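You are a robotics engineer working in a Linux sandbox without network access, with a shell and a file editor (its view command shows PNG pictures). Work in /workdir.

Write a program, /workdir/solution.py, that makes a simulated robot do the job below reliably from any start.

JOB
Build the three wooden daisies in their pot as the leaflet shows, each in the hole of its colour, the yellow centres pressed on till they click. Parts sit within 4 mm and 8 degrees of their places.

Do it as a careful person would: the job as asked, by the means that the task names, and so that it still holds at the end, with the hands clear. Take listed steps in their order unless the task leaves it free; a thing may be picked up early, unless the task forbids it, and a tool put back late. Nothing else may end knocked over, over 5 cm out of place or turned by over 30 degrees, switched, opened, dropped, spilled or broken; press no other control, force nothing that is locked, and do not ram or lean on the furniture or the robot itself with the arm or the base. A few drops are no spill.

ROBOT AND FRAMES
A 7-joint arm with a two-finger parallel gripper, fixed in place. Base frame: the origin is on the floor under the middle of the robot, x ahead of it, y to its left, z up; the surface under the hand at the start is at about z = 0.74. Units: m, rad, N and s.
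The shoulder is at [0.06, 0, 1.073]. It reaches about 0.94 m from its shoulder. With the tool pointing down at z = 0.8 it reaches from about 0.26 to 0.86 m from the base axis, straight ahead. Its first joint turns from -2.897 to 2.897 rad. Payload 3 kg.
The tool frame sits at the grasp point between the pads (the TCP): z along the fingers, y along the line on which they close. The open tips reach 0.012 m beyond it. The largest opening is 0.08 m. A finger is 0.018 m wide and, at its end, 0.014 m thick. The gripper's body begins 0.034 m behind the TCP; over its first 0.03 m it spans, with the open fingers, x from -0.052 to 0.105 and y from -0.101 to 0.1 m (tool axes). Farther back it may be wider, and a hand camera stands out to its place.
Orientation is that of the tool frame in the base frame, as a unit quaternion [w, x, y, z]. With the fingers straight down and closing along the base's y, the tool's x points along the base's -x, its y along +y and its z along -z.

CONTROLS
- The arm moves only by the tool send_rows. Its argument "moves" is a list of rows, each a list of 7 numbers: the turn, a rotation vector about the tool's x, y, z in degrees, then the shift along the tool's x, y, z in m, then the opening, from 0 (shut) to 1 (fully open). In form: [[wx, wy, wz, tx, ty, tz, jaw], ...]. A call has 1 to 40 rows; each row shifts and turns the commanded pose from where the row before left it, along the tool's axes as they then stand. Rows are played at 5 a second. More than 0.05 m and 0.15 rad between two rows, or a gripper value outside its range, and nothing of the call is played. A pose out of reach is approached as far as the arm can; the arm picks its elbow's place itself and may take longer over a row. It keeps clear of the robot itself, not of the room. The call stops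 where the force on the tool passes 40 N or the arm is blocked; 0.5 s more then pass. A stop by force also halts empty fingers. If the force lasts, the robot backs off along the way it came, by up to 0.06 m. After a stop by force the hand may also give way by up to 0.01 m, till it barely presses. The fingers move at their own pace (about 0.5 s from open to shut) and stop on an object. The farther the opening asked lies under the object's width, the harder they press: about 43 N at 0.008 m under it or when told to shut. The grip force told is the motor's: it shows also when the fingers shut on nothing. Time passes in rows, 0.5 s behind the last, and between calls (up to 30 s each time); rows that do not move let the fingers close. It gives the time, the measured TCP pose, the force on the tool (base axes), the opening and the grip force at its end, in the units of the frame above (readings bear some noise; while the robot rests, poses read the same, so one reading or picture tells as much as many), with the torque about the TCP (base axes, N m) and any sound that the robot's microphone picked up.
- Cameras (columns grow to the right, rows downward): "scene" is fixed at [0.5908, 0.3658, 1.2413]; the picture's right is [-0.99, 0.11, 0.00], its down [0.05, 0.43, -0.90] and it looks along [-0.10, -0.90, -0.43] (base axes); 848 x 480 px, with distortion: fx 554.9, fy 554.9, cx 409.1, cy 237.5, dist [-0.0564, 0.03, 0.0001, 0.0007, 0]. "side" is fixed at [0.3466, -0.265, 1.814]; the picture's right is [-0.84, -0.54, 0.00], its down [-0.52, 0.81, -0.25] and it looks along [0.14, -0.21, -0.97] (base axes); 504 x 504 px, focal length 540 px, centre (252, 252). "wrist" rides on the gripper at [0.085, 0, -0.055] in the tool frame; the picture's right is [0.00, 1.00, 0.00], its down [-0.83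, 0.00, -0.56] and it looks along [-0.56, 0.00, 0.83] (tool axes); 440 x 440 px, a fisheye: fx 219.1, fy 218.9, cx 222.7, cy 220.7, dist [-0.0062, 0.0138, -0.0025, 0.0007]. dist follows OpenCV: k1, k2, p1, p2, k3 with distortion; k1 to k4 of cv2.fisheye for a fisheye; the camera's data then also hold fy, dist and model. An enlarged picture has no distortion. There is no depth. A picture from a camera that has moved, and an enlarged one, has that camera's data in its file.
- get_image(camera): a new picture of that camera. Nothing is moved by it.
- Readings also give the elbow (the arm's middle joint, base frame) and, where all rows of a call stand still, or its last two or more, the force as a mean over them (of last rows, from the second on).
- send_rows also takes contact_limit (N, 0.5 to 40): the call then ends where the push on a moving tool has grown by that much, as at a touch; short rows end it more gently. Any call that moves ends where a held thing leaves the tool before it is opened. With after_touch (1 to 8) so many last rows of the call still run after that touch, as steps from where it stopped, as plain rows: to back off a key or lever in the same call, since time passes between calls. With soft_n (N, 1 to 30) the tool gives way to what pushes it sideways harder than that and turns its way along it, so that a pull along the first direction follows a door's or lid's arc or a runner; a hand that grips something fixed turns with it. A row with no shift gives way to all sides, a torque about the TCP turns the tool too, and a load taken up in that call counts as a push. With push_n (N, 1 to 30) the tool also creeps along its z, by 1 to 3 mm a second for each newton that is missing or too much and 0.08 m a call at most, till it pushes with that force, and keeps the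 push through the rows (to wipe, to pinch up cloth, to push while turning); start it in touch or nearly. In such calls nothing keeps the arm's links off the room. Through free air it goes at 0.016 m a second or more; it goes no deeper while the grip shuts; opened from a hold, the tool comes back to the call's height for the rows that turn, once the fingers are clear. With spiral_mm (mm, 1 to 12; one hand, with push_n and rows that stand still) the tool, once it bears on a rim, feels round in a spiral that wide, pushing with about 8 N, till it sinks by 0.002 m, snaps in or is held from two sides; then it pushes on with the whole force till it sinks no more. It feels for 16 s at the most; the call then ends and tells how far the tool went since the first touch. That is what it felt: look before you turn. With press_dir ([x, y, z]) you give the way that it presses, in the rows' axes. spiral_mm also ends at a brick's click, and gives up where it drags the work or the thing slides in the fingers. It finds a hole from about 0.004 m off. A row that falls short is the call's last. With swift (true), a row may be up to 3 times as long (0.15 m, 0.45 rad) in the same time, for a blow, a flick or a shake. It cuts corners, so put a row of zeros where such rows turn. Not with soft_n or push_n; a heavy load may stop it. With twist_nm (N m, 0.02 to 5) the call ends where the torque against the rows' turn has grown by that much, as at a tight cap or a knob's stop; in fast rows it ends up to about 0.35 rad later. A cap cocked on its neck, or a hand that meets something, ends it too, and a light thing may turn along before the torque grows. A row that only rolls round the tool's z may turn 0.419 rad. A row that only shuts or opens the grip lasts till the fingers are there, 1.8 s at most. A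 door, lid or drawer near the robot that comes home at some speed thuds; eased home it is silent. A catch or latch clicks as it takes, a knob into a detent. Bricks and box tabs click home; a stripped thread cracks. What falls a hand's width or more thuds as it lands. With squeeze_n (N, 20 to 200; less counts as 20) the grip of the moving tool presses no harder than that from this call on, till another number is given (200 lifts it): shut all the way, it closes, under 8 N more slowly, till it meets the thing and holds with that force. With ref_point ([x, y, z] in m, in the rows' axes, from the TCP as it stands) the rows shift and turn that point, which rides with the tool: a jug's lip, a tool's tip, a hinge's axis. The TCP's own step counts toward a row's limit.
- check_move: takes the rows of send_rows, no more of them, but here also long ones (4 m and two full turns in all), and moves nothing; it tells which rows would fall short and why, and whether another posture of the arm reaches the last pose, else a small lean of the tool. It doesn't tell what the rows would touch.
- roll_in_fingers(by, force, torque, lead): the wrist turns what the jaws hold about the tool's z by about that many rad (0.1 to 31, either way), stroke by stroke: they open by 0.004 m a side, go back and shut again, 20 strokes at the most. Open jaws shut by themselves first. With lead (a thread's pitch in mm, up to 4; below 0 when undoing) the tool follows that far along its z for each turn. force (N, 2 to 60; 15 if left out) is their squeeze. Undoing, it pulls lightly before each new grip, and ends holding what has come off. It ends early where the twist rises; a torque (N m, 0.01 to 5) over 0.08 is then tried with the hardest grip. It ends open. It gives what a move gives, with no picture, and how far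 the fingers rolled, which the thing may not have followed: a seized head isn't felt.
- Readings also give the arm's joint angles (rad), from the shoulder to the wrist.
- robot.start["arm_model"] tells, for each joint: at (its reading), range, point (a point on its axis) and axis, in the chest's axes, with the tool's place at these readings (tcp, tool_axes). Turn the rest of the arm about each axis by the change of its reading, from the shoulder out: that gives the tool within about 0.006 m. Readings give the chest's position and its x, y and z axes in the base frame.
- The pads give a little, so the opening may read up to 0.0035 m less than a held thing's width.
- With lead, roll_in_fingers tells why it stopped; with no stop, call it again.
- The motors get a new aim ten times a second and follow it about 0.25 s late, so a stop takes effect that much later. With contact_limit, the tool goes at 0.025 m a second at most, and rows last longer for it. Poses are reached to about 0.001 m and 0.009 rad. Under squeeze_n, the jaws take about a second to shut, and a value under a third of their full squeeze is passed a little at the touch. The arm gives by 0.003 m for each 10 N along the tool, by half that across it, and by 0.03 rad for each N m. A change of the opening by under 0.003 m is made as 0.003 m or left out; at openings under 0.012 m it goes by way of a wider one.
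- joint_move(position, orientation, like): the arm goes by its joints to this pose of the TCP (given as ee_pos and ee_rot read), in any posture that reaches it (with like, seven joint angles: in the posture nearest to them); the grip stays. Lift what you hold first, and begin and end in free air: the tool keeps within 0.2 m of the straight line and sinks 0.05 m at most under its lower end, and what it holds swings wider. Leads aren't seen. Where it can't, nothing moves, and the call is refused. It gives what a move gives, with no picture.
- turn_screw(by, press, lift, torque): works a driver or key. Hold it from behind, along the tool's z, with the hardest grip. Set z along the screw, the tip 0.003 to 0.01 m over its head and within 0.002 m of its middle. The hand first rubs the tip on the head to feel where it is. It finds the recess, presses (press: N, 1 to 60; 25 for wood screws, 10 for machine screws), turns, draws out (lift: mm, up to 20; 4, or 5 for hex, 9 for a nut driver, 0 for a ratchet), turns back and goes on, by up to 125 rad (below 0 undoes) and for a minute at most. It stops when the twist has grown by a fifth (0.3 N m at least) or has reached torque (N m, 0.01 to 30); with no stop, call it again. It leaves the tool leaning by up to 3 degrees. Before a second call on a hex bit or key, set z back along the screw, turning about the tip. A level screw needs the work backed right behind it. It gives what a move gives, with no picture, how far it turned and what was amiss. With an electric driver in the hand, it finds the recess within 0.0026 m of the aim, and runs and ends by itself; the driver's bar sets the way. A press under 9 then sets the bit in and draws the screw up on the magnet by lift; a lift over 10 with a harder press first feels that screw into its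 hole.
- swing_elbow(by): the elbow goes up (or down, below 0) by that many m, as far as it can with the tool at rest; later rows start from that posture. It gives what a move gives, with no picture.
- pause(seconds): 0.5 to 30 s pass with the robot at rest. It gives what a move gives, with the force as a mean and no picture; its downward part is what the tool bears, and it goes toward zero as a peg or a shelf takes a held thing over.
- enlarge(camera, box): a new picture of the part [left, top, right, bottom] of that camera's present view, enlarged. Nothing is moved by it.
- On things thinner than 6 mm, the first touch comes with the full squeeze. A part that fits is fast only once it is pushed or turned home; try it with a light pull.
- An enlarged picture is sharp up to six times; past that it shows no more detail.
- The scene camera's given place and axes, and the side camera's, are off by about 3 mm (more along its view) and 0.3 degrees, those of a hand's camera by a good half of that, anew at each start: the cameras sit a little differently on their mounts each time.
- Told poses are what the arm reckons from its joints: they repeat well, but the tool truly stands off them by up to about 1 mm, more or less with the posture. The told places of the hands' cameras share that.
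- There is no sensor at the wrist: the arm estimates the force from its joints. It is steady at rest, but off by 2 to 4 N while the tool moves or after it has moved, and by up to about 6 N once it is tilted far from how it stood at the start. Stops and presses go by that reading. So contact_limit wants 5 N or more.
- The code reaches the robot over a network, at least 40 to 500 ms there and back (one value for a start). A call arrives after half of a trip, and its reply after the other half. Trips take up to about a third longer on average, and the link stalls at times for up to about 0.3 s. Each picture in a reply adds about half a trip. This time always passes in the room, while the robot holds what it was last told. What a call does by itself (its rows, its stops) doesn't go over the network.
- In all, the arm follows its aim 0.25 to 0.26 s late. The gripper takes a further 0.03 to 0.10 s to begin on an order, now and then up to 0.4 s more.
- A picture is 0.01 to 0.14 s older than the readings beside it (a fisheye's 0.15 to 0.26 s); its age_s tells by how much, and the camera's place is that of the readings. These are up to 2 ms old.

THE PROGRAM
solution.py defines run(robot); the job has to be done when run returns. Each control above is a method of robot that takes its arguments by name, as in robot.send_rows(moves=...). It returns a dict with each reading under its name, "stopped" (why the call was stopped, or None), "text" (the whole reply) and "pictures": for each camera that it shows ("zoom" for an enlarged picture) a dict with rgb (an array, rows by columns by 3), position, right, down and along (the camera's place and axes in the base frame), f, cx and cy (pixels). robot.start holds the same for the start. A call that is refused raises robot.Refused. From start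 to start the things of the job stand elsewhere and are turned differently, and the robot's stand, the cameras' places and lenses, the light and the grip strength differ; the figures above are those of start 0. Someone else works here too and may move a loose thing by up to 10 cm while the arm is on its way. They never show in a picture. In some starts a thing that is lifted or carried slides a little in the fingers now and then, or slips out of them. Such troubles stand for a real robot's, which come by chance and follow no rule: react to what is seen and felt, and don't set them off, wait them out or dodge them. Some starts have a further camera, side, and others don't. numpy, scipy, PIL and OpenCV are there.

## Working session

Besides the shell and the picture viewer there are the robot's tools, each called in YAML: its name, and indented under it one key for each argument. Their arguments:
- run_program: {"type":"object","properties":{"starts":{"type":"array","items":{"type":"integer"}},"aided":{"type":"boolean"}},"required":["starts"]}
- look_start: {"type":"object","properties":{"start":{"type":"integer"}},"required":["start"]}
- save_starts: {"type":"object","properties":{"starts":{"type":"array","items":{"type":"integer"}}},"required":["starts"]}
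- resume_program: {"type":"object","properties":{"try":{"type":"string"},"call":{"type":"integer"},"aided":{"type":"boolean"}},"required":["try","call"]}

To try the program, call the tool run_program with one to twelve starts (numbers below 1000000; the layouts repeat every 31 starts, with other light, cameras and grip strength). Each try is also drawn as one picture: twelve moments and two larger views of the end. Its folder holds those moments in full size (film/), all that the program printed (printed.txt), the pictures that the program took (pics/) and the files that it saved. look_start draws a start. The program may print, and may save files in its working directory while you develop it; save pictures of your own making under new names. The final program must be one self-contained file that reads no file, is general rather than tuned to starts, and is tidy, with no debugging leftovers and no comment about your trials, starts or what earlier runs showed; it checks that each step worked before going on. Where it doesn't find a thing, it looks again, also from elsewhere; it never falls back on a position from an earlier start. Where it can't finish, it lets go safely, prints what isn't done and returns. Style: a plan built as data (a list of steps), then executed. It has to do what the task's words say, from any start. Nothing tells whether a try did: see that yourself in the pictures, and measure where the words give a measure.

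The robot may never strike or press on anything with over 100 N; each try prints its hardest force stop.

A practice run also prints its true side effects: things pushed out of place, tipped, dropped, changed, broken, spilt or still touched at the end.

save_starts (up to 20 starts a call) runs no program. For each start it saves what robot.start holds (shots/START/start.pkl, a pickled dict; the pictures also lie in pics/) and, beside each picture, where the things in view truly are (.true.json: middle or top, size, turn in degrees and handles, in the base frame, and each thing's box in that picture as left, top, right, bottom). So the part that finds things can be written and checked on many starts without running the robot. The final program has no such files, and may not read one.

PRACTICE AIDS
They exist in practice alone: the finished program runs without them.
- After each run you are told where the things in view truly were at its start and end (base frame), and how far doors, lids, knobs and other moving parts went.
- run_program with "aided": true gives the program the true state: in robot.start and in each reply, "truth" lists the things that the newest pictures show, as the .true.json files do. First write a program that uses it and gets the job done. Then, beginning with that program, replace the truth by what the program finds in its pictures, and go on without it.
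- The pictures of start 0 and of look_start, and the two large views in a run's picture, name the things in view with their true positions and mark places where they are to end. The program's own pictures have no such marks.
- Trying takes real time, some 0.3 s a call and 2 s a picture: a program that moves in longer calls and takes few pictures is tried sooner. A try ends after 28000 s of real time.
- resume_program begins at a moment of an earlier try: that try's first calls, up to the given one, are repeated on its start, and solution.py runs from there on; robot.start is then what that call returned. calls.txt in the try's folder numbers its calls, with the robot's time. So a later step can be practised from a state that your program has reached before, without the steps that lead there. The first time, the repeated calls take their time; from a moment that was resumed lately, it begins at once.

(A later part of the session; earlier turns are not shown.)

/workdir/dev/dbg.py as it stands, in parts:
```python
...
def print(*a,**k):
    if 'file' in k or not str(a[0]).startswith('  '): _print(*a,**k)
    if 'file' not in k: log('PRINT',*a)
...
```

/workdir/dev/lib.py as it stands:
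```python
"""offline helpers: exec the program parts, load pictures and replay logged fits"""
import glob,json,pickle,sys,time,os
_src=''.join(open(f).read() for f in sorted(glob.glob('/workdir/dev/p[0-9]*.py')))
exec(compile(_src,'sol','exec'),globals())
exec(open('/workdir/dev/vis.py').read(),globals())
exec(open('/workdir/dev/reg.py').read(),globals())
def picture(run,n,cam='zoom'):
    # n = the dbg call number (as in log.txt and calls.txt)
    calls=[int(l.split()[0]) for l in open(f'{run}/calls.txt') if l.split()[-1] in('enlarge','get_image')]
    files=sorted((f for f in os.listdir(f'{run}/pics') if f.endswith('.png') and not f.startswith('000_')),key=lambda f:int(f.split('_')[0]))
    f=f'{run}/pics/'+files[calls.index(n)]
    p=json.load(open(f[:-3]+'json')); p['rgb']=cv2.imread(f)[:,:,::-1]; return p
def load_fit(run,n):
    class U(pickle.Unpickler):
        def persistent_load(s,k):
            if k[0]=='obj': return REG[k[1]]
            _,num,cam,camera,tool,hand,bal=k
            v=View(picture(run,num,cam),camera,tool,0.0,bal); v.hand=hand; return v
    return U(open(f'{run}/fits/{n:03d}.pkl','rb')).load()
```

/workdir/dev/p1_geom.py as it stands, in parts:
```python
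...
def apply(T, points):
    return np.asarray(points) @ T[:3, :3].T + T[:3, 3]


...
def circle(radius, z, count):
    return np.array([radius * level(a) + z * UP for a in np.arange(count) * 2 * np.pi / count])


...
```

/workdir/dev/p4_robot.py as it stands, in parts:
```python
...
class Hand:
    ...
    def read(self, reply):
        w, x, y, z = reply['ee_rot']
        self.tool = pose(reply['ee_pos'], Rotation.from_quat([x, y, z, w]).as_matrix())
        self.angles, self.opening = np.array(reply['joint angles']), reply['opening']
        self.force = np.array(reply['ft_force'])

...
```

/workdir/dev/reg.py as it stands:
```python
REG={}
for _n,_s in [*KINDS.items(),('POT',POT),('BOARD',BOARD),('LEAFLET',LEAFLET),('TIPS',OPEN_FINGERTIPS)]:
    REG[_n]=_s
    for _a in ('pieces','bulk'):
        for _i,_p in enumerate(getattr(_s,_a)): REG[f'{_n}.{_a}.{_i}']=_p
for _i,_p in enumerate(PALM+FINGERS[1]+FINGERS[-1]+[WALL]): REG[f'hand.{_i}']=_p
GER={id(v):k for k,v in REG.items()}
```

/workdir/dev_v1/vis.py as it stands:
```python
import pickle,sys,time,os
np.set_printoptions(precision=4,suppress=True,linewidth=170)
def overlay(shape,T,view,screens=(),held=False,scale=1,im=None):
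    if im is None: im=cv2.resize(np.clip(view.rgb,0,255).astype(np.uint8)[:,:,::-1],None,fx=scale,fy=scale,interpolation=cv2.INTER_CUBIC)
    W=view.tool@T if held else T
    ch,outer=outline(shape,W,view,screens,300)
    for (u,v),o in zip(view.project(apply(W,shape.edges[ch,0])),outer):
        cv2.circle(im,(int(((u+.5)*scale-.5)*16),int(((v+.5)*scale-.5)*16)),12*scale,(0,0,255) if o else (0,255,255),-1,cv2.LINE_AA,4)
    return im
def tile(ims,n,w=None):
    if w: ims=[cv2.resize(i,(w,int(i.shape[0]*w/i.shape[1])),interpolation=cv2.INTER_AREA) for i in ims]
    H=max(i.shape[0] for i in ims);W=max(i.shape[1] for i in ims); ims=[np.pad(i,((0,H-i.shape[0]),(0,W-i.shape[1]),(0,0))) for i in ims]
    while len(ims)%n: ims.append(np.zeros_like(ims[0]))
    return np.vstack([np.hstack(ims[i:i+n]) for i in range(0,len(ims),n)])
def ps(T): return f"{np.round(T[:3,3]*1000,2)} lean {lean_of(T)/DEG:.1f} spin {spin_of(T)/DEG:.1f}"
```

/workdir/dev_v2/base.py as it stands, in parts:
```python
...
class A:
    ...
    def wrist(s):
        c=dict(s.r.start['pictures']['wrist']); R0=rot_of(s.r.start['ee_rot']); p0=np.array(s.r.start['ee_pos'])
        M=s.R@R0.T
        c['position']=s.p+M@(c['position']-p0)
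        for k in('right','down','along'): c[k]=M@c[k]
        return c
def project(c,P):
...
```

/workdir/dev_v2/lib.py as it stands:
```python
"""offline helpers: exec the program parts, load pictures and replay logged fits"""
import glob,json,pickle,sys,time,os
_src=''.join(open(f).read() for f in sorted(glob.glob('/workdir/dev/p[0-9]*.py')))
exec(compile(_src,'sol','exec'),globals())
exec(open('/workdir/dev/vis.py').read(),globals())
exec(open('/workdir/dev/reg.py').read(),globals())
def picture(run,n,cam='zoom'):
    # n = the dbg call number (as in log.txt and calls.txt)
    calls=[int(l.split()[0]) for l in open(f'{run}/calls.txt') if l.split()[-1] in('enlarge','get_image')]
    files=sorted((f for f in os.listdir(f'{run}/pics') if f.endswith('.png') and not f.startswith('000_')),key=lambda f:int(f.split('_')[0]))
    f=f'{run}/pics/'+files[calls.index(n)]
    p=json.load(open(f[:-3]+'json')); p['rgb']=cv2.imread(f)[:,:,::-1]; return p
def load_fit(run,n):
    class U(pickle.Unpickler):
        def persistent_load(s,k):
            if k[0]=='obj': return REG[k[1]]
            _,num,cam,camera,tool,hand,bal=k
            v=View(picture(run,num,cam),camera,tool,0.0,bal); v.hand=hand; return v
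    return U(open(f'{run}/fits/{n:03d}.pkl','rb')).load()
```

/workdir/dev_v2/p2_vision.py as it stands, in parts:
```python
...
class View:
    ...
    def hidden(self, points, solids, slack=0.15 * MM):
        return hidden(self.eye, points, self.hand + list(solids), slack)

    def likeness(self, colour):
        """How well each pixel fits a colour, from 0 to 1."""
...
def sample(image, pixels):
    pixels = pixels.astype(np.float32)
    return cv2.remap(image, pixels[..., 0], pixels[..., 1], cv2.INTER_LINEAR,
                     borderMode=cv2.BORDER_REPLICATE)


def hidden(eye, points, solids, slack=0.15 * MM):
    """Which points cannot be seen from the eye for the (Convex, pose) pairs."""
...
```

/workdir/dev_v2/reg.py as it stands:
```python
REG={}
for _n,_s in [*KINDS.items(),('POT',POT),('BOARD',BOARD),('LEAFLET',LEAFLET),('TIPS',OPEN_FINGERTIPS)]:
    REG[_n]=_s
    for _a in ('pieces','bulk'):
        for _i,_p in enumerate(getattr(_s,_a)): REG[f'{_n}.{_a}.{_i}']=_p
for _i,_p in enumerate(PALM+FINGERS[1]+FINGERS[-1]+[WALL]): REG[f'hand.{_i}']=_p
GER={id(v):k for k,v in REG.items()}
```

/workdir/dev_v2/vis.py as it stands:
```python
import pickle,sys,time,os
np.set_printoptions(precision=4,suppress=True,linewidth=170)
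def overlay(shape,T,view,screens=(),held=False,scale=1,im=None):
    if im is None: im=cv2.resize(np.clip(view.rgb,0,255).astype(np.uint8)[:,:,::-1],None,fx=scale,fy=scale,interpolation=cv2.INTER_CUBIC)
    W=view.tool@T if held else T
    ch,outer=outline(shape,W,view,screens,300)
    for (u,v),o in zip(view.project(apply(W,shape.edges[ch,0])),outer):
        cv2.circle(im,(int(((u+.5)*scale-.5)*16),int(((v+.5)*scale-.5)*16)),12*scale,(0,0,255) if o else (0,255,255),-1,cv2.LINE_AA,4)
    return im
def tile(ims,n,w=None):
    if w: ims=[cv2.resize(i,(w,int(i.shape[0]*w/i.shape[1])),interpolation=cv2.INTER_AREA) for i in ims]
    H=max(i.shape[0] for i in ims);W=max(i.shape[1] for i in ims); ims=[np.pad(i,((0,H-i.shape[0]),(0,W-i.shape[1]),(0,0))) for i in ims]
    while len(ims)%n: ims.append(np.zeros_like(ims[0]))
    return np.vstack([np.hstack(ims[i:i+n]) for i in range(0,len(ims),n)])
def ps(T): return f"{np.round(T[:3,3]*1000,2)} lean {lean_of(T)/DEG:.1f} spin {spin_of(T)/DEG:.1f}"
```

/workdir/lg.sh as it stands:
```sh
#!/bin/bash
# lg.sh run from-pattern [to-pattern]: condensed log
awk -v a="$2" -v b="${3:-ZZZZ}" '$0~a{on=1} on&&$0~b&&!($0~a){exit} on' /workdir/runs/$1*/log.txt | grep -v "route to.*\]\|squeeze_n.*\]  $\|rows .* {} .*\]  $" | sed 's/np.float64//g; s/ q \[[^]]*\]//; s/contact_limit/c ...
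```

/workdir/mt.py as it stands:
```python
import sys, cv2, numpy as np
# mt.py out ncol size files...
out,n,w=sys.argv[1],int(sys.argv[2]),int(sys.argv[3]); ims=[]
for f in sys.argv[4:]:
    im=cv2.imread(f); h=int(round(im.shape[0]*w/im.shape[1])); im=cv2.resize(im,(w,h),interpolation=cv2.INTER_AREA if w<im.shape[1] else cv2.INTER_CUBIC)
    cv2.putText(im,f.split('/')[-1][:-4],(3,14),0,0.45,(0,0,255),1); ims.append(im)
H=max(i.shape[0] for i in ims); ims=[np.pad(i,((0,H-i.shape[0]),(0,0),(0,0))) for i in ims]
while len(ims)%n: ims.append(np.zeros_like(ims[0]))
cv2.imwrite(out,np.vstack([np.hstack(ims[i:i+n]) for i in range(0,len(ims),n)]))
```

View /tmp/a.png

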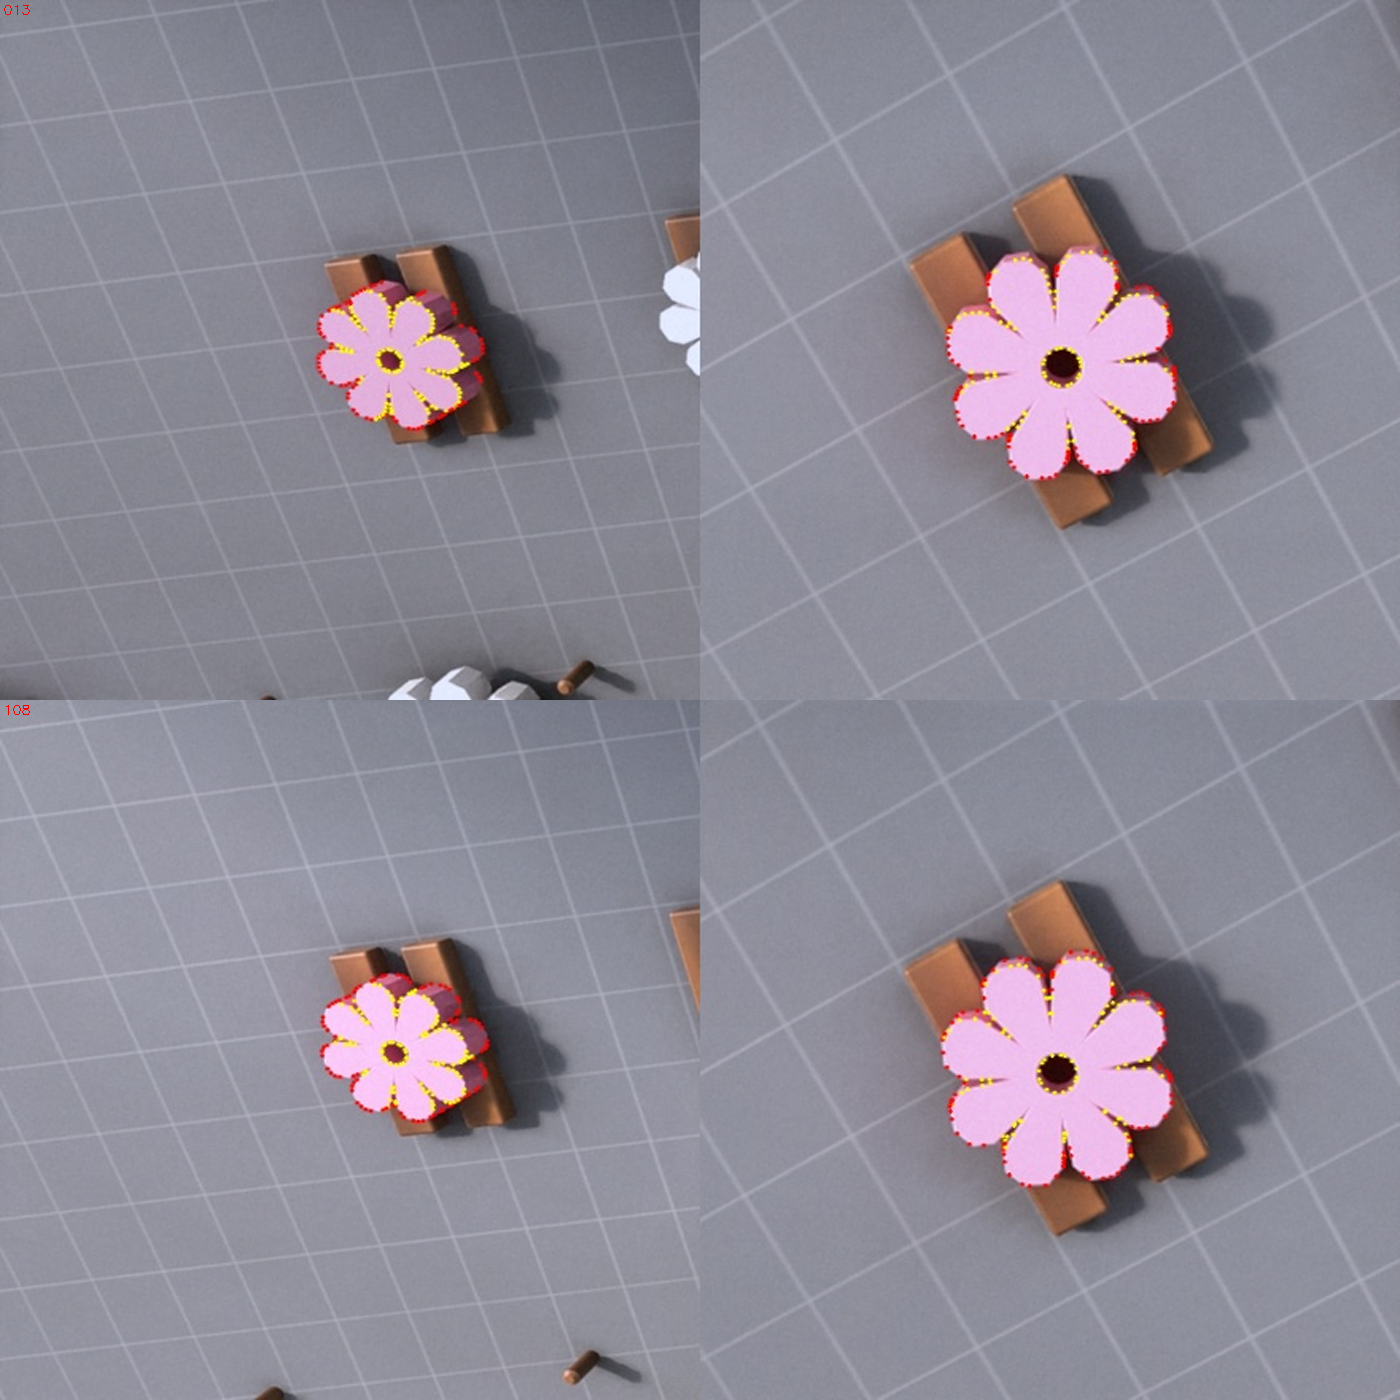

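```bash
cd /workdir && cat > /tmp/hs.py <<'EOF'
exec(open('/workdir/dev/lib.py').read())
import collections
runs=sys.argv[1:]
for run in runs:
    stats=collections.defaultdict(list); sc=collections.defaultdict(list); bal=None
    for f in sorted(glob.glob(run+'/fits/*.pkl')):
        n=int(f[-7:-4]); 
        try: d=load_fit(run,n)
        except Exception as e: continue
        k=d['shape']
        if not hasattr(k,'name') or d['score']<0.28 or not d['views']: continue
        if 'bloom' not in k.name and 'centre' not in k.name and 'sleeve' not in k.name: continue
        for v in d['views']:
            W=v.tool@d['result'] if d['held'] else d['result']
            if 'bloom' in k.name:
                z=k.height if W[2,2]>0 else 0
                pts=apply(W,circle(0.009,z,24))
            elif 'centre' in k.name: pts=apply(W,circle(0.004,0.014,24))
            else: pts=apply(W,np.array([(s*x,0,0.006+(x-0.007)*16/20.3) for s in(1,-1) for x in np.linspace(.012,.022,8)]))
            pts=pts[~v.hidden(pts,d['screens'])]
            if len(pts)<5: continue
            px=v.project(pts); rgb=np.median(sample(v.rgb,px[None])[0],0)
            hsv=cv2.cvtColor(np.float32(rgb[None,None]/255),cv2.COLOR_RGB2HSV)[0,0]
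            stats[k.colour].append([*hsv,sample(v.likeness(k.colour),px[None]).mean(),*rgb])
        sc[k.colour].append(d['score'])
    print(run)
    for c,s in stats.items():
        s=np.array(s); s[:,0]=np.where((c=='pink')&(s[:,0]<100),s[:,0]+360,s[:,0])
        print(f'  {c:7s} n={len(s):3d} hue {np.percentile(s[:,0],[5,50,95]).round(0)} sat {np.percentile(s[:,1],[5,50,95]).round(2)} val {np.percentile(s[:,2],[5,50,95]).round(2)} like {np.percentile(s[:,3],[5,50]).round(2)} score {np.percentile(sc[c],[5,50]).round(2)}')
EOF
python3 /tmp/hs.py runs/017_start{9,0,1,2,6,7,16,19} runs/014_start{3,14} runs/013_start4
```

```text
runs/017_start9
  blue    n= 16 hue [202. 203. 204.] sat [0.62 0.63 0.66] val [0.64 0.86 1.  ] like [1. 1.] score [0.47 0.73]
  pink    n= 47 hue [300. 304. 337.] sat [0.19 0.21 0.45] val [0.65 0.94 0.98] like [0.02 0.25] score [0.29 0.34]
  white   n= 25 hue [227. 252. 273.] sat [0.04 0.07 0.11] val [0.69 0.92 1.04] like [1. 1.] score [0.61 0.76]
  green   n= 25 hue [132. 134. 138.] sat [0.23 0.51 0.55] val [0.27 0.39 0.52] like [0.51 1.  ] score [0.5  0.62]
  yellow  n= 10 hue [49. 50. 51.] sat [0.58 0.64 0.67] val [0.9  0.94 0.97] like [0.73 0.82] score [0.52 0.72]
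runs/017_start0
  blue    n= 20 hue [203. 205. 207.] sat [0.54 0.62 0.66] val [0.41 0.55 0.77] like [0.76 1.  ] score [0.46 0.64]
  pink    n= 27 hue [333. 335. 338.] sat [0.41 0.45 0.46] val [0.3  0.49 0.7 ] like [0.89 1.  ] score [0.5  0.62]
  white   n= 24 hue [238. 247. 258.] sat [0.05 0.07 0.08] val [0.36 0.61 0.9 ] like [0.85 1.  ] score [0.34 0.56]
  green   n= 36 hue [133. 137. 138.] sat [0.41 0.52 0.59] val [0.18 0.3  0.43] like [0.99 1.  ] score [0.33 0.52]
  yellow  n= 32 hue [44. 45. 47.] sat [0.62 0.69 0.71] val [0.28 0.61 0.96] like [0.56 1.  ] score [0.45 0.57]
runs/017_start1
  pink    n= 26 hue [330. 332. 338.] sat [0.38 0.43 0.46] val [0.63 0.86 0.99] like [0.92 1.  ] score [0.56 0.69]
  blue    n= 13 hue [201. 204. 207.] sat [0.5  0.65 0.66] val [0.57 0.8  0.91] like [0.78 1.  ] score [0.61 0.71]
  white   n= 24 hue [ 54. 244. 268.] sat [0.02 0.07 0.09] val [0.67 0.94 0.98] like [0.93 1.  ] score [0.61 0.68]
  green   n= 34 hue [130. 136. 138.] sat [0.44 0.54 0.61] val [0.25 0.37 0.47] like [1. 1.] score [0.57 0.65]
  yellow  n= 29 hue [39. 46. 50.] sat [0.63 0.71 0.75] val [0.42 0.83 0.99] like [0.8  0.93] score [0.56 0.7 ]
runs/017_start2
  pink    n= 24 hue [332. 333. 343.] sat [0.39 0.42 0.45] val [0.59 0.87 1.03] like [0.88 1.  ] score [0.55 0.68]
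  blue    n= 13 hue [194. 203. 206.] sat [0.23 0.61 0.64] val [0.6  0.87 0.95] like [0.3 1. ] score [0.53 0.63]
  white   n= 24 hue [ 21. 240. 254.] sat [0.03 0.06 0.08] val [0.69 0.91 1.04] like [0.9 1. ] score [0.63 0.69]
  green   n= 32 hue [133. 134. 138.] sat [0.48 0.53 0.61] val [0.24 0.38 0.51] like [0.97 1.  ] score [0.44 0.61]
  yellow  n= 28 hue [41. 46. 52.] sat [0.6  0.69 0.73] val [0.45 0.93 1.04] like [0.68 0.9 ] score [0.39 0.68]
runs/017_start6
  blue    n= 16 hue [204. 204. 206.] sat [0.57 0.65 0.66] val [0.63 0.78 0.88] like [0.85 1.  ] score [0.51 0.71]
  pink    n= 25 hue [330. 332. 346.] sat [0.38 0.42 0.45] val [0.46 0.67 0.88] like [1. 1.] score [0.58 0.66]
  green   n= 27 hue [134. 137. 138.] sat [0.24 0.54 0.57] val [0.25 0.3  0.45] like [0.35 1.  ] score [0.5 0.6]
  white   n= 27 hue [232. 238. 251.] sat [0.06 0.08 0.11] val [0.5  0.73 0.97] like [0.88 1.  ] score [0.56 0.7 ]
  yellow  n= 31 hue [45. 46. 48.] sat [0.6  0.68 0.72] val [0.38 0.65 0.96] like [0.68 1.  ] score [0.56 0.64]
runs/017_start7
  blue    n= 20 hue [197. 204. 207.] sat [0.52 0.64 0.7 ] val [0.44 0.62 0.85] like [0.83 1.  ] score [0.45 0.7 ]
  pink    n= 26 hue [331. 335. 343.] sat [0.33 0.44 0.46] val [0.37 0.62 0.8 ] like [0.9 1. ] score [0.52 0.65]
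  green   n= 42 hue [124. 135. 140.] sat [0.42 0.52 0.58] val [0.23 0.35 0.43] like [0.99 1.  ] score [0.38 0.6 ]
  white   n= 26 hue [ 86. 240. 311.] sat [0.02 0.08 0.13] val [0.39 0.66 0.92] like [0.87 1.  ] score [0.52 0.71]
  yellow  n= 26 hue [46. 47. 50.] sat [0.58 0.65 0.71] val [0.32 0.72 0.98] like [0.76 0.94] score [0.56 0.67]
runs/017_start16
  blue    n= 13 hue [171. 204. 206.] sat [0.34 0.63 0.67] val [0.6  0.76 0.93] like [0.44 1.  ] score [0.48 0.59]
  white   n= 26 hue [222. 229. 236.] sat [0.08 0.11 0.14] val [0.61 0.87 1.03] like [0.89 1.  ] score [0.52 0.66]
  pink    n= 31 hue [325. 329. 331.] sat [0.39 0.41 0.42] val [0.53 0.73 0.87] like [0.88 1.  ] score [0.46 0.61]
  green   n= 27 hue [131. 136. 139.] sat [0.47 0.56 0.59] val [0.19 0.33 0.47] like [1. 1.] score [0.46 0.53]
  yellow  n= 27 hue [47. 49. 52.] sat [0.59 0.65 0.72] val [0.41 0.73 0.97] like [0.76 0.88] score [0.59 0.7 ]
runs/017_start19
  pink    n= 24 hue [332. 334. 344.] sat [0.41 0.46 0.47] val [0.41 0.6  0.77] like [0.88 1.  ] score [0.56 0.66]
  blue    n= 13 hue [196. 205. 206.] sat [0.54 0.67 0.68] val [0.44 0.61 0.7 ] like [0.78 1.  ] score [0.62 0.68]
  green   n= 27 hue [133. 135. 138.] sat [0.52 0.55 0.63] val [0.13 0.24 0.3 ] like [0.95 1.  ] score [0.46 0.62]
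  white   n= 28 hue [107. 248. 281.] sat [0.05 0.08 0.14] val [0.47 0.68 0.8 ] like [0.79 1.  ] score [0.61 0.78]
  yellow  n= 28 hue [44. 46. 47.] sat [0.66 0.72 0.75] val [0.34 0.59 0.79] like [0.86 1.  ] score [0.58 0.7 ]
runs/014_start3
  blue    n= 18 hue [204. 204. 206.] sat [0.56 0.66 0.66] val [0.53 0.64 0.83] like [1. 1.] score [0.68 0.74]
  pink    n= 20 hue [330. 333. 337.] sat [0.37 0.44 0.45] val [0.5  0.68 0.84] like [1. 1.] score [0.63 0.76]
  green   n= 27 hue [124. 135. 137.] sat [0.39 0.54 0.58] val [0.22 0.36 0.45] like [0.98 1.  ] score [0.54 0.6 ]
  white   n= 20 hue [225. 237. 257.] sat [0.06 0.07 0.1 ] val [0.57 0.79 0.97] like [0.9 1. ] score [0.64 0.76]
  yellow  n= 19 hue [45. 48. 54.] sat [0.59 0.7  0.73] val [0.37 0.7  0.93] like [0.76 0.93] score [0.64 0.73]
runs/014_start14
  blue    n= 11 hue [204. 206. 209.] sat [0.47 0.62 0.66] val [0.55 0.7  0.84] like [1. 1.] score [0.64 0.73]
  pink    n= 22 hue [331. 332. 334.] sat [0.35 0.44 0.45] val [0.37 0.55 0.82] like [0.95 1.  ] score [0.62 0.7 ]
  white   n= 22 hue [234. 248. 258.] sat [0.08 0.09 0.1 ] val [0.38 0.65 0.92] like [0.92 1.  ] score [0.6  0.77]
  green   n= 27 hue [133. 136. 139.] sat [0.47 0.54 0.59] val [0.14 0.33 0.44] like [0.97 1.  ] score [0.51 0.62]
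  yellow  n= 27 hue [43. 45. 46.] sat [0.59 0.69 0.71] val [0.27 0.66 0.93] like [0.66 0.99] score [0.56 0.71]
runs/013_start4
  blue    n= 16 hue [205. 205. 207.] sat [0.55 0.65 0.67] val [0.31 0.59 0.82] like [1. 1.] score [0.6  0.69]
  pink    n= 23 hue [331. 337. 338.] sat [0.39 0.44 0.46] val [0.3  0.47 0.74] like [1. 1.] score [0.61 0.66]
  white   n= 18 hue [241. 247. 262.] sat [0.05 0.08 0.09] val [0.34 0.57 0.97] like [0.96 1.  ] score [0.53 0.72]
  green   n= 27 hue [129. 136. 139.] sat [0.45 0.54 0.61] val [0.14 0.27 0.45] like [0.91 1.  ] score [0.44 0.58]
  yellow  n= 15 hue [41. 47. 49.] sat [0.61 0.7  0.72] val [0.28 0.84 0.95] like [0.78 0.99] score [0.38 0.56]
```

```bash
cd /workdir && cat > /tmp/hs2.py <<'EOF'
exec(open('/workdir/dev/lib.py').read())
d=load_fit('runs/017_start9',108)
for v in d['views']:
    pts=apply(d['result'],circle(0.009,0.008,24)); px=v.project(pts)
    raw=np.float32(v.lens['rgb']); print(np.median(sample(raw,px[None])[0],0), raw.reshape(-1,3).mean(0), raw.max((0,1)), np.median(v.rgb/np.maximum(raw,1),(0,1)))
for f in sorted(glob.glob('runs/017_start9/pics/*wrist.png'))[:6]:
    im=cv2.imread(f)[:,:,::-1]; print(f,im[120:320,120:320].reshape(-1,3).mean(0),im.max((0,1)))
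for s in list(range(20))+list(range(31,51)):
    im=cv2.imread(glob.glob(f'shots/{s}/pics/*wrist.png')[0])[:,:,::-1]
    print(s,im[120:320,120:320].reshape(-1,3).mean(0).round(),im.reshape(-1,3).mean(0).round(),np.percentile(im.reshape(-1,3),99.9,axis=0))
EOF
python3 /tmp/hs2.py
```

```text
[253.166  205.5112 236.8916] [148.6552 149.838  151.7101] [255. 229. 253.] [0.9917 0.9671 1.0412]
[241.0664 196.4609 227.4062] [145.3414 142.9535 145.9666] [255. 226. 249.] [0.9917 0.9671 1.0412]
runs/017_start9/pics/000_wrist.png [124.6755 121.5605 112.9949] [246 255 254]
runs/017_start9/pics/002_wrist.png [134.0545 130.6021 121.4226] [255 255 255]
runs/017_start9/pics/007_wrist.png [105.6735 106.2588 103.9519] [225 235 237]
runs/017_start9/pics/011_wrist.png [96.9356 98.6792 97.4048] [252 255 255]
runs/017_start9/pics/017_wrist.png [89.8131 86.9839 78.8083] [253 253 254]
runs/017_start9/pics/024_wrist.png [87.3055 85.5215 78.9171] [245 244 244]
0 [101. 100.  98.] [116. 112. 105.] [210. 193. 202.]
1 [113. 107. 110.] [147. 134. 127.] [255. 255. 254.]
2 [133. 129. 126.] [156. 149. 143.] [255. 255. 255.]
3 [109.  97.  89.] [137. 119. 101.] [248. 224. 195.]
4 [126. 112.  97.] [137. 120. 103.] [255. 220. 193.]
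5 [166. 151. 128.] [154. 144. 127.] [255. 255. 255.]
6 [116. 111. 100.] [140. 132. 120.] [226. 217. 220.]
7 [101.  95.  92.] [135. 122. 113.] [232. 210. 219.]
8 [108.  98.  90.] [140. 123. 107.] [255. 233. 198.]
9 [125. 122. 113.] [151. 143. 125.] [240. 246. 248.]
10 [128. 119. 114.] [146. 134. 126.] [249. 240. 252.]
11 [113. 103.  91.] [124. 114. 103.] [208. 189. 187.]
12 [128. 114.  97.] [125. 113.  98.] [220. 205. 204.]
13 [114. 108. 101.] [135. 126. 114.] [248. 226. 223.]
14 [109. 106. 103.] [124. 119. 110.] [233. 221. 222.]
15 [155. 137. 119.] [133. 124. 119.] [255. 255. 255.]
16 [143. 126. 102.] [137. 127. 113.] [252. 246. 241.]
17 [124. 121. 110.] [150. 144. 129.] [255. 255. 255.]
18 [128. 115.  98.] [121. 114. 108.] [204. 195. 208.]
19 [85. 82. 74.] [113. 105.  93.] [212. 201. 198.]
31 [134. 114.  93.] [136. 124. 116.] [255. 255. 255.]
32 [131. 119. 105.] [135. 124. 113.] [255. 252. 251.]
33 [106.  94.  79.] [114. 104.  94.] [196. 172. 168.]
34 [138. 119.  99.] [146. 130. 113.] [255. 255. 254.]
35 [115. 108. 106.] [141. 130. 124.] [231. 208. 226.]
36 [120. 106.  88.] [109. 101.  93.] [221. 220. 220.]
37 [126. 119. 111.] [153. 143. 132.] [255. 255. 255.]
38 [120. 105.  90.] [130. 115. 101.] [236. 207. 200.]
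39 [ 95.  96. 105.] [127. 121. 121.] [242. 243. 248.]
40 [97. 90. 81.] [129. 115.  99.] [218. 190. 183.]
41 [129. 120. 111.] [141. 130. 119.] [236.    228.401 234.   ]
42 [108. 103.  96.] [128. 119. 107.] [215. 192. 190.]
43 [140. 123. 101.] [120. 114. 107.] [225. 231. 233.]
44 [115. 109.  98.] [152. 137. 117.] [255. 248. 235.]
45 [105. 104.  96.] [118. 117. 108.] [215. 203. 193.]
46 [115. 107.  95.] [122. 115. 104.] [217. 196. 193.]
47 [113. 100.  82.] [116. 105.  92.] [202. 178. 175.]
48 [149. 122.  96.] [154. 131. 111.] [251. 242. 236.]
49 [146. 125.  96.] [136. 124. 110.] [255. 255. 255.]
50 [130. 112.  90.] [125. 112.  97.] [227. 206. 198.]
```

```bash
cd /workdir && W=220 ./lg.sh 017_start6 "STEP mount the large white" "STEP mount the small white" | head -70; echo; W=220 ./lg.sh 017_start6 "STEP mount the leaf sleeve of the pink" "STEP mount the leaf sleeve of the white"
```

```text
[ 633 c303] === STEP mount the large white bloom of the white daisy
[ 634 c303] choices large white bloom [276.63 174.85 4.19] 4 [(5.5, -52, 0), (5.5, 52, 0), (6.1, -52, 0), (6.1, 52, 0)] 0.6s
[ 639 c306] fit#82 refit large white bloom n=1 score 0.82 [ 824.4 -309.5 745.8] lean 27.6 spin 57.9 moved [ 2.9 -2.22 -1.43] [-1.05 -0.42 -0.32] err [ 0.62 -0.43 -0.99] (yaw -54.0 tilt 28)
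[ 642 c308] rows 7 {'cl': 6} -> [ 829.9 -308.2 765.1] F [-0.4, 0.8, 1.0] open 0.0625 0.0 
[ 647 c316] rows 1 {'cl': 6} -> [ 829. -308.3 761.4] F [-2.5, -1.1, 0.7] open 0.0625 0.0 
[ 657 c319] fit#83 measure_hold large white bloom held n=1 score 0.56 [-11.83 0.03 11.6 ] moved [-1. 0.02 -0.77] [ 1.75 0.69 -0.03] err [ 0.78 -0.68 -0.92] (yaw -54.0 tilt 28)
[ 674 c323] fit#84 measure_daisy white stem n=2 score 0.00 [669.3 -29.9 780.6] lean 0.0 spin -89.9 moved [0. 0. 0.] [0. 0. 0.] err [-0.71 0.06 -0.43] (yaw -105.0 tilt 0)
[ 674 c323] PRINT mount the large white bloom of the white daisy: the white stem does not show
[ 686 c328] fit#85 measure_daisy white stem n=2 score 0.00 [669.3 -29.9 780.6] lean 0.0 spin -89.9 moved [0. 0. 0.] [0. 0. 0.] err [-0.71 0.06 -0.43] (yaw -105.0 tilt 0)
[ 686 c328] PRINT mount the large white bloom of the white daisy: the white stem does not show
[ 701 c333] fit#86 measure_daisy white stem n=2 score 0.00 [669.3 -29.9 780.6] lean 0.0 spin -89.9 moved [0. 0. 0.] [0. 0. 0.] err [-0.71 0.06 -0.43] (yaw -105.0 tilt 0)
[ 701 c333] PRINT mount the large white bloom of the white daisy: the white stem does not show
[ 720 c336] rows 5 {'cl': 6} -> [ 524.4 -171.9 768.6] F [0.4, -0.4, 1.5] open 0.0504 35.8 
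[ 725 c339] fit#87 refit large white bloom n=1 score 0.85 [ 525.4 -173.7 748.5] lean 0.1 spin -179.8 moved [ 1.02 -1.78 -0.7 ] [-0.12 0.05 0.18] err [-0.6 1.26 -0.52] (yaw 72.0 tilt 0)
[ 725 c339] fit#88 refit large white bloom n=1 score 0.85 [ 525.4 -173.7 748.7] lean 0.0 spin -179.8 moved [-0.02 0.01 -0.53] [-0. 0. -0.01] err [-0.62 1.29 -0.34] (yaw 72.0 tilt 0)
[ 725 c339] PRINT mount the large white bloom of the white daisy: the large white bloom has to be taken another way
[ 727 c340] choices large white bloom [ 141.77 -124.01 6.47] 4 [(0.8, -7, 0), (0.8, -7, 0), (0.9, 0, 0), (0.9, 0, 0)] 1.5s
[ 729 c341] swing [ 524.6 -172. 828.8] None
[ 734 c344] fit#89 refit large white bloom n=1 score 0.84 [ 525.3 -174.9 748. ] lean 0.2 spin -179.7 moved [-0.1 -1.2 -0.66] [-0.03 -0.23 0.1 ] err [-0.69 0.08 -1.01] (yaw 72.0 tilt 0)
[ 734 c344] fit#90 refit large white bloom n=1 score 0.79 [ 524.8 -175.3 748.7] lean 0.6 spin -179.7 moved [ 0.21 0.14 -0.54] [ 0.3 -0.36 0.01] err [-1.12 -0.24 -0.33] (yaw 72.0 tilt 0)
[ 734 c344] fit#91 refit large white bloom n=1 score 0.83 [ 525.2 -175. 748.1] lean 0.0 spin -179.8 moved [ 0.44 0.29 -1.05] [ 0. -0. -0.06] err [-0.75 0.02 -0.86] (yaw 72.0 tilt 0)
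[ 737 c346] rows 6 {'cl': 6} -> [ 526.3 -174.1 768.7] F [-0.9, 1.0, 1.5] open 0.0625 0.0 
[ 738 c348] rows 2 {'cl': 6} -> [ 526. -174.8 763. ] F [-0.2, 0.2, 1.7] open 0.0625 0.0 
[ 744 c351] fit#92 measure_hold large white bloom held n=1 score 0.70 [-2.16 -0.05 15.16] moved [-1.09 -0.11 0.32] [0.12 0.13 0.05] err [-0.5 0.6 -0.98] (yaw 72.0 tilt 0)
[ 757 c355] fit#93 measure_daisy white stem n=2 score 0.60 [669.3 -30.3 780.6] lean 0.0 spin -89.9 moved [-0.03 -0.32 0. ] [-0.02 -0.03 0. ] err [-0.71 -0.21 -0.43] (yaw -105.0 tilt 0)
[ 759 c356] fit#94 measure_hold large white bloom held n=1 score 0.61 [-2.31 0. 15.27] moved [-0.15 0.05 0.11] [ 0. -0.08 0.04] err [ 0.42 -0.25 -1.78] (yaw 90.0 tilt 0)
[ 762 c357] rows 4 {'cl': 6} -> [669.7 -31.1 960.1] F [-0.9, 0.8, 0.7] open 0.0506 36.3 
[ 775 c366] rows 4 {'cl': 6} -> [668.9 -31.1 951.3] F [-0.6, 1.5, 1.2] open 0.0506 36.4 
[ 775 c366] PRINT nudge [0. 0.] reached -4.7
[ 782 c367] rows 10 {'cl': 6} -> [669.5 -30.2 924.7] F [-0.9, 1.0, 4.3] open 0.0506 35.7 
[ 782 c367] PRINT reached -0.3 of 0.0
[ 787 c370] fit#95 find_on_seat large white bloom n=1 score 0.70 [668.8 -31.5 908.7] lean 0.6 spin -89.6 moved [-0.5 -1.61 -0.88] [-0.01 0.64 0.31] err [-0.21 0.38 -1.31] (yaw 90.0 tilt 1)

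[ 395 c192] === STEP mount the leaf sleeve of the pink daisy
[ 400 c192] choices leaf sleeve [-292.57 48.43 12.36] 8 [(0.6, 0, 0), (0.7, 0, 0), (0.8, 7, 0), (0.8, 7, 0)] 4.8s
[ 403 c192] choices leaf sleeve [-139.27 137.35 12.95] 7 [(1.6, 7, 0), (1.7, -7, 0), (1.7, 0, 0), (1.9, 15, 0)] 3.5s
[ 410 c195] fit#55 refit leaf sleeve n=1 score 0.62 [697.7 261. 747.5] lean 0.3 spin 117.8 moved [ 1.82 -0.38 -1.04] [ 0.21 -0.27 -0.07] err [-0.21 -0.02 -1.5 ] (yaw 118.0 tilt 0)
[ 410 c195] fit#56 refit leaf sleeve n=1 score 0.55 [698.8 259.8 748.9] lean 0.8 spin 118.2 moved [ 0.09 -0.25 -0.3 ] [0.16 1.04 0.38] err [ 0.81 -0.96 -0.07] (yaw 118.0 tilt 0)
[ 410 c195] fit#57 refit leaf sleeve n=1 score 0.60 [698.3 260.6 748.2] lean 0.0 spin 118.0 moved [-0.55 0.72 -1.01] [ 0. 0. -0.24] err [ 0.26 -0.43 -0.82] (yaw 118.0 tilt 0)
[ 412 c197] rows 5 {'cl': 6} -> [698.2 259.9 776.4] F [-1.1, 1.0, 0.6] open 0.0271 0.1 
[ 414 c201] rows 2 {'cl': 6} -> [697.9 261. 772.3] F [-1.0, 0.3, 0.2] open 0.0271 0.1 
[ 420 c204] fit#58 measure_hold leaf sleeve held n=1 score 0.67 [-1.45 -0.04 25. ] moved [-1.22 -0.04 0.48] [ 0.21 -0.41 -0.16] err [-0.18 -0.26 -0.93] (yaw 118.0 tilt 0)
[ 434 c208] fit#59 measure_daisy pink stem n=2 score 0.53 [609.9 5.5 781.3] lean 0.7 spin -89.7 moved [0.82 0.87 0.01] [ 0.65 -0.19 0. ] err [-0.84 0.76 0.34] (yaw -105.0 tilt 0)
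[ 436 c209] fit#60 measure_hold leaf sleeve held n=1 score 0.46 [-2.45 -0.18 25.85] moved [-0.99 -0.15 0.84] [-0.06 -0.77 -2.23] err [ 1.05 0.49 -1.39] (yaw -48.0 tilt 2)
[ 438 c210] rows 3 {'cl': 6} -> [606.6 6.6 940.7] F [-1.8, 0.4, 0.5] open 0.0147 36.5 
[ 445 c215] rows 4 {'cl': 6} -> [605.9 5.8 931.7] F [0.4, 1.5, -0.8] open 0.0147 36.2 
[ 445 c215] PRINT nudge [0. 0.] reached -5.5
[ 450 c216] rows 6 {'cl': 6} -> [606.5 6.5 909.6] F [-0.6, 0.4, 2.0] open 0.0147 35.8 
[ 454 c217] rows 4 {'cl': 6} -> [606.8 6.6 901. ] F [0.9, 0.6, 0.7] open 0.0147 36.4 
[ 454 c217] PRINT nudge [0. 0.] reached -5.2
[ 461 c218] rows 7 {'cl': 6} -> [607. 5.3 882.3] F [-0.5, 0.2, 0.0] open 0.0147 35.9 
[ 461 c218] PRINT reached 51.1 of 53.0
[ 466 c221] fit#61 find_on_seat leaf sleeve n=1 score 0.65 [609.4 5. 803.6] lean 0.2 spin -23.1 moved [ 0.29 0.36 -1.76] [-0.15 -0.19 6.81] err [-0.66 0.08 -1.42] (yaw -23.0 tilt 0)
```

```bash
cd /workdir && python3 mt.py /tmp/a.png 2 700 runs/017_start6/fits/{084,059,058,060}.jpg; awk '/STEP mount the leaf sleeve of the pink/{on=1} /STEP mount the leaf sleeve of the white/{exit} on' runs/017_start6/log.txt | grep "route\|rows" | cut -c1-220
```

```text
[  407 c193]     rows 1 {'squeeze_n': 36} -> [609.  -65.5 883.9] F [-0.1, -0.4, 1.2] open 0.0271 0.1 q [ 0.    0.3  -0.12  2.21  0.07  0.64 -1.57]  
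[  407 c193]   route to [695.9 261.4 802.9] head 138 tilt 0 roll -0 [6, 35, 0] [936, 945, 934, 900, 840, 812] 0.3s
[  409 c194]     rows 17 {} -> [696.4 262.1 801.4] F [-0.8, 0.1, 0.6] open 0.0271 0.1 q [ 0.28  0.79  0.13  1.62 -0.13  0.74 -1.93]  
[  412 c197]     rows 5 {'contact_limit': 6} -> [698.2 259.9 776.4] F [-1.1, 1.0, 0.6] open 0.0271 0.1 q [ 0.28  0.84  0.12  1.6  -0.15  0.71 -1.93]  
[  414 c201]     rows 2 {'contact_limit': 6} -> [697.9 261.  772.3] F [-1.0, 0.3, 0.2] open 0.0271 0.1 q [ 0.28  0.85  0.12  1.6  -0.15  0.7  -1.93]  
[  416 c202]     rows 1 {'squeeze_n': 36} -> [698.4 260.2 772.7] F [-0.5, 0.5, 0.6] open 0.0152 35.9 q [ 0.27  0.85  0.13  1.59 -0.14  0.71 -1.94]  
[  418 c203]     rows 6 {} -> [698.5 260.2 804. ] F [-1.0, -0.2, -0.6] open 0.0152 36.1 q [ 0.27  0.79  0.14  1.62 -0.14  0.75 -1.94]  
[  422 c204]   route to [599.1 -44.3 967.4] head -10 tilt -0 roll -0 [0, 55, 0] [806, 806, 806, 826, 878, 906, 926, 950, 950, 967] 2.1s
[  429 c205]     rows 21 {} -> [598.  -43.7 964.9] F [-1.3, 0.7, 0.5] open 0.0147 35.9 q [ 0.32  0.13 -0.41  2.22  0.06  0.82  0.05]  
[  430 c206]   route to [607.7   5.  952.3] head -10 tilt -0 roll -0 [0, 6, 0] [957] 0.0s
[  432 c207]     rows 4 {} -> [606.9   5.8 950.4] F [-0.7, 0.2, 1.2] open 0.0147 35.6 q [ 0.36  0.17 -0.36  2.2   0.08  0.79  0.13]  
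[  438 c210]     rows 3 {'contact_limit': 6} -> [606.6   6.6 940.7] F [-1.8, 0.4, 0.5] open 0.0147 36.5 q [ 0.36  0.18 -0.35  2.21  0.09  0.77  0.08]  
[  445 c215]     rows 4 {'contact_limit': 6} -> [605.9   5.8 931.7] F [0.4, 1.5, -0.8] open 0.0147 36.2 q [ 0.36  0.2  -0.35  2.21  0.1   0.75  0.08]  
[  450 c216]     rows 6 {'contact_limit': 6} -> [606.5   6.5 909.6] F [-0.6, 0.4, 2.0] open 0.0147 35.8 q [ 0.35  0.25 -0.34  2.22  0.11  0.71  0.07]  
[  454 c217]     rows 4 {'contact_limit': 6} -> [606.8   6.6 901. ] F [0.9, 0.6, 0.7] open 0.0147 36.4 q [ 0.34  0.26 -0.33  2.22  0.13  0.68  0.05]  
[  461 c218]     rows 7 {'contact_limit': 6} -> [607.    5.3 882.3] F [-0.5, 0.2, 0.0] open 0.0147 35.9 q [ 0.33  0.3  -0.32  2.22  0.16  0.65  0.03]  
[  464 c219]     rows 1 {'squeeze_n': 36} -> [607.1   5.3 882.4] F [-1.3, 1.8, -0.5] open 0.0238 0.0 q [ 0.33  0.31 -0.31  2.22  0.17  0.66  0.02]  
[  465 c220]     rows 4 {} -> [606.7   4.7 913.4] F [-0.4, 0.5, -1.8] open 0.0238 0.1 q [ 0.33  0.24 -0.33  2.21  0.13  0.72  0.04]  
```

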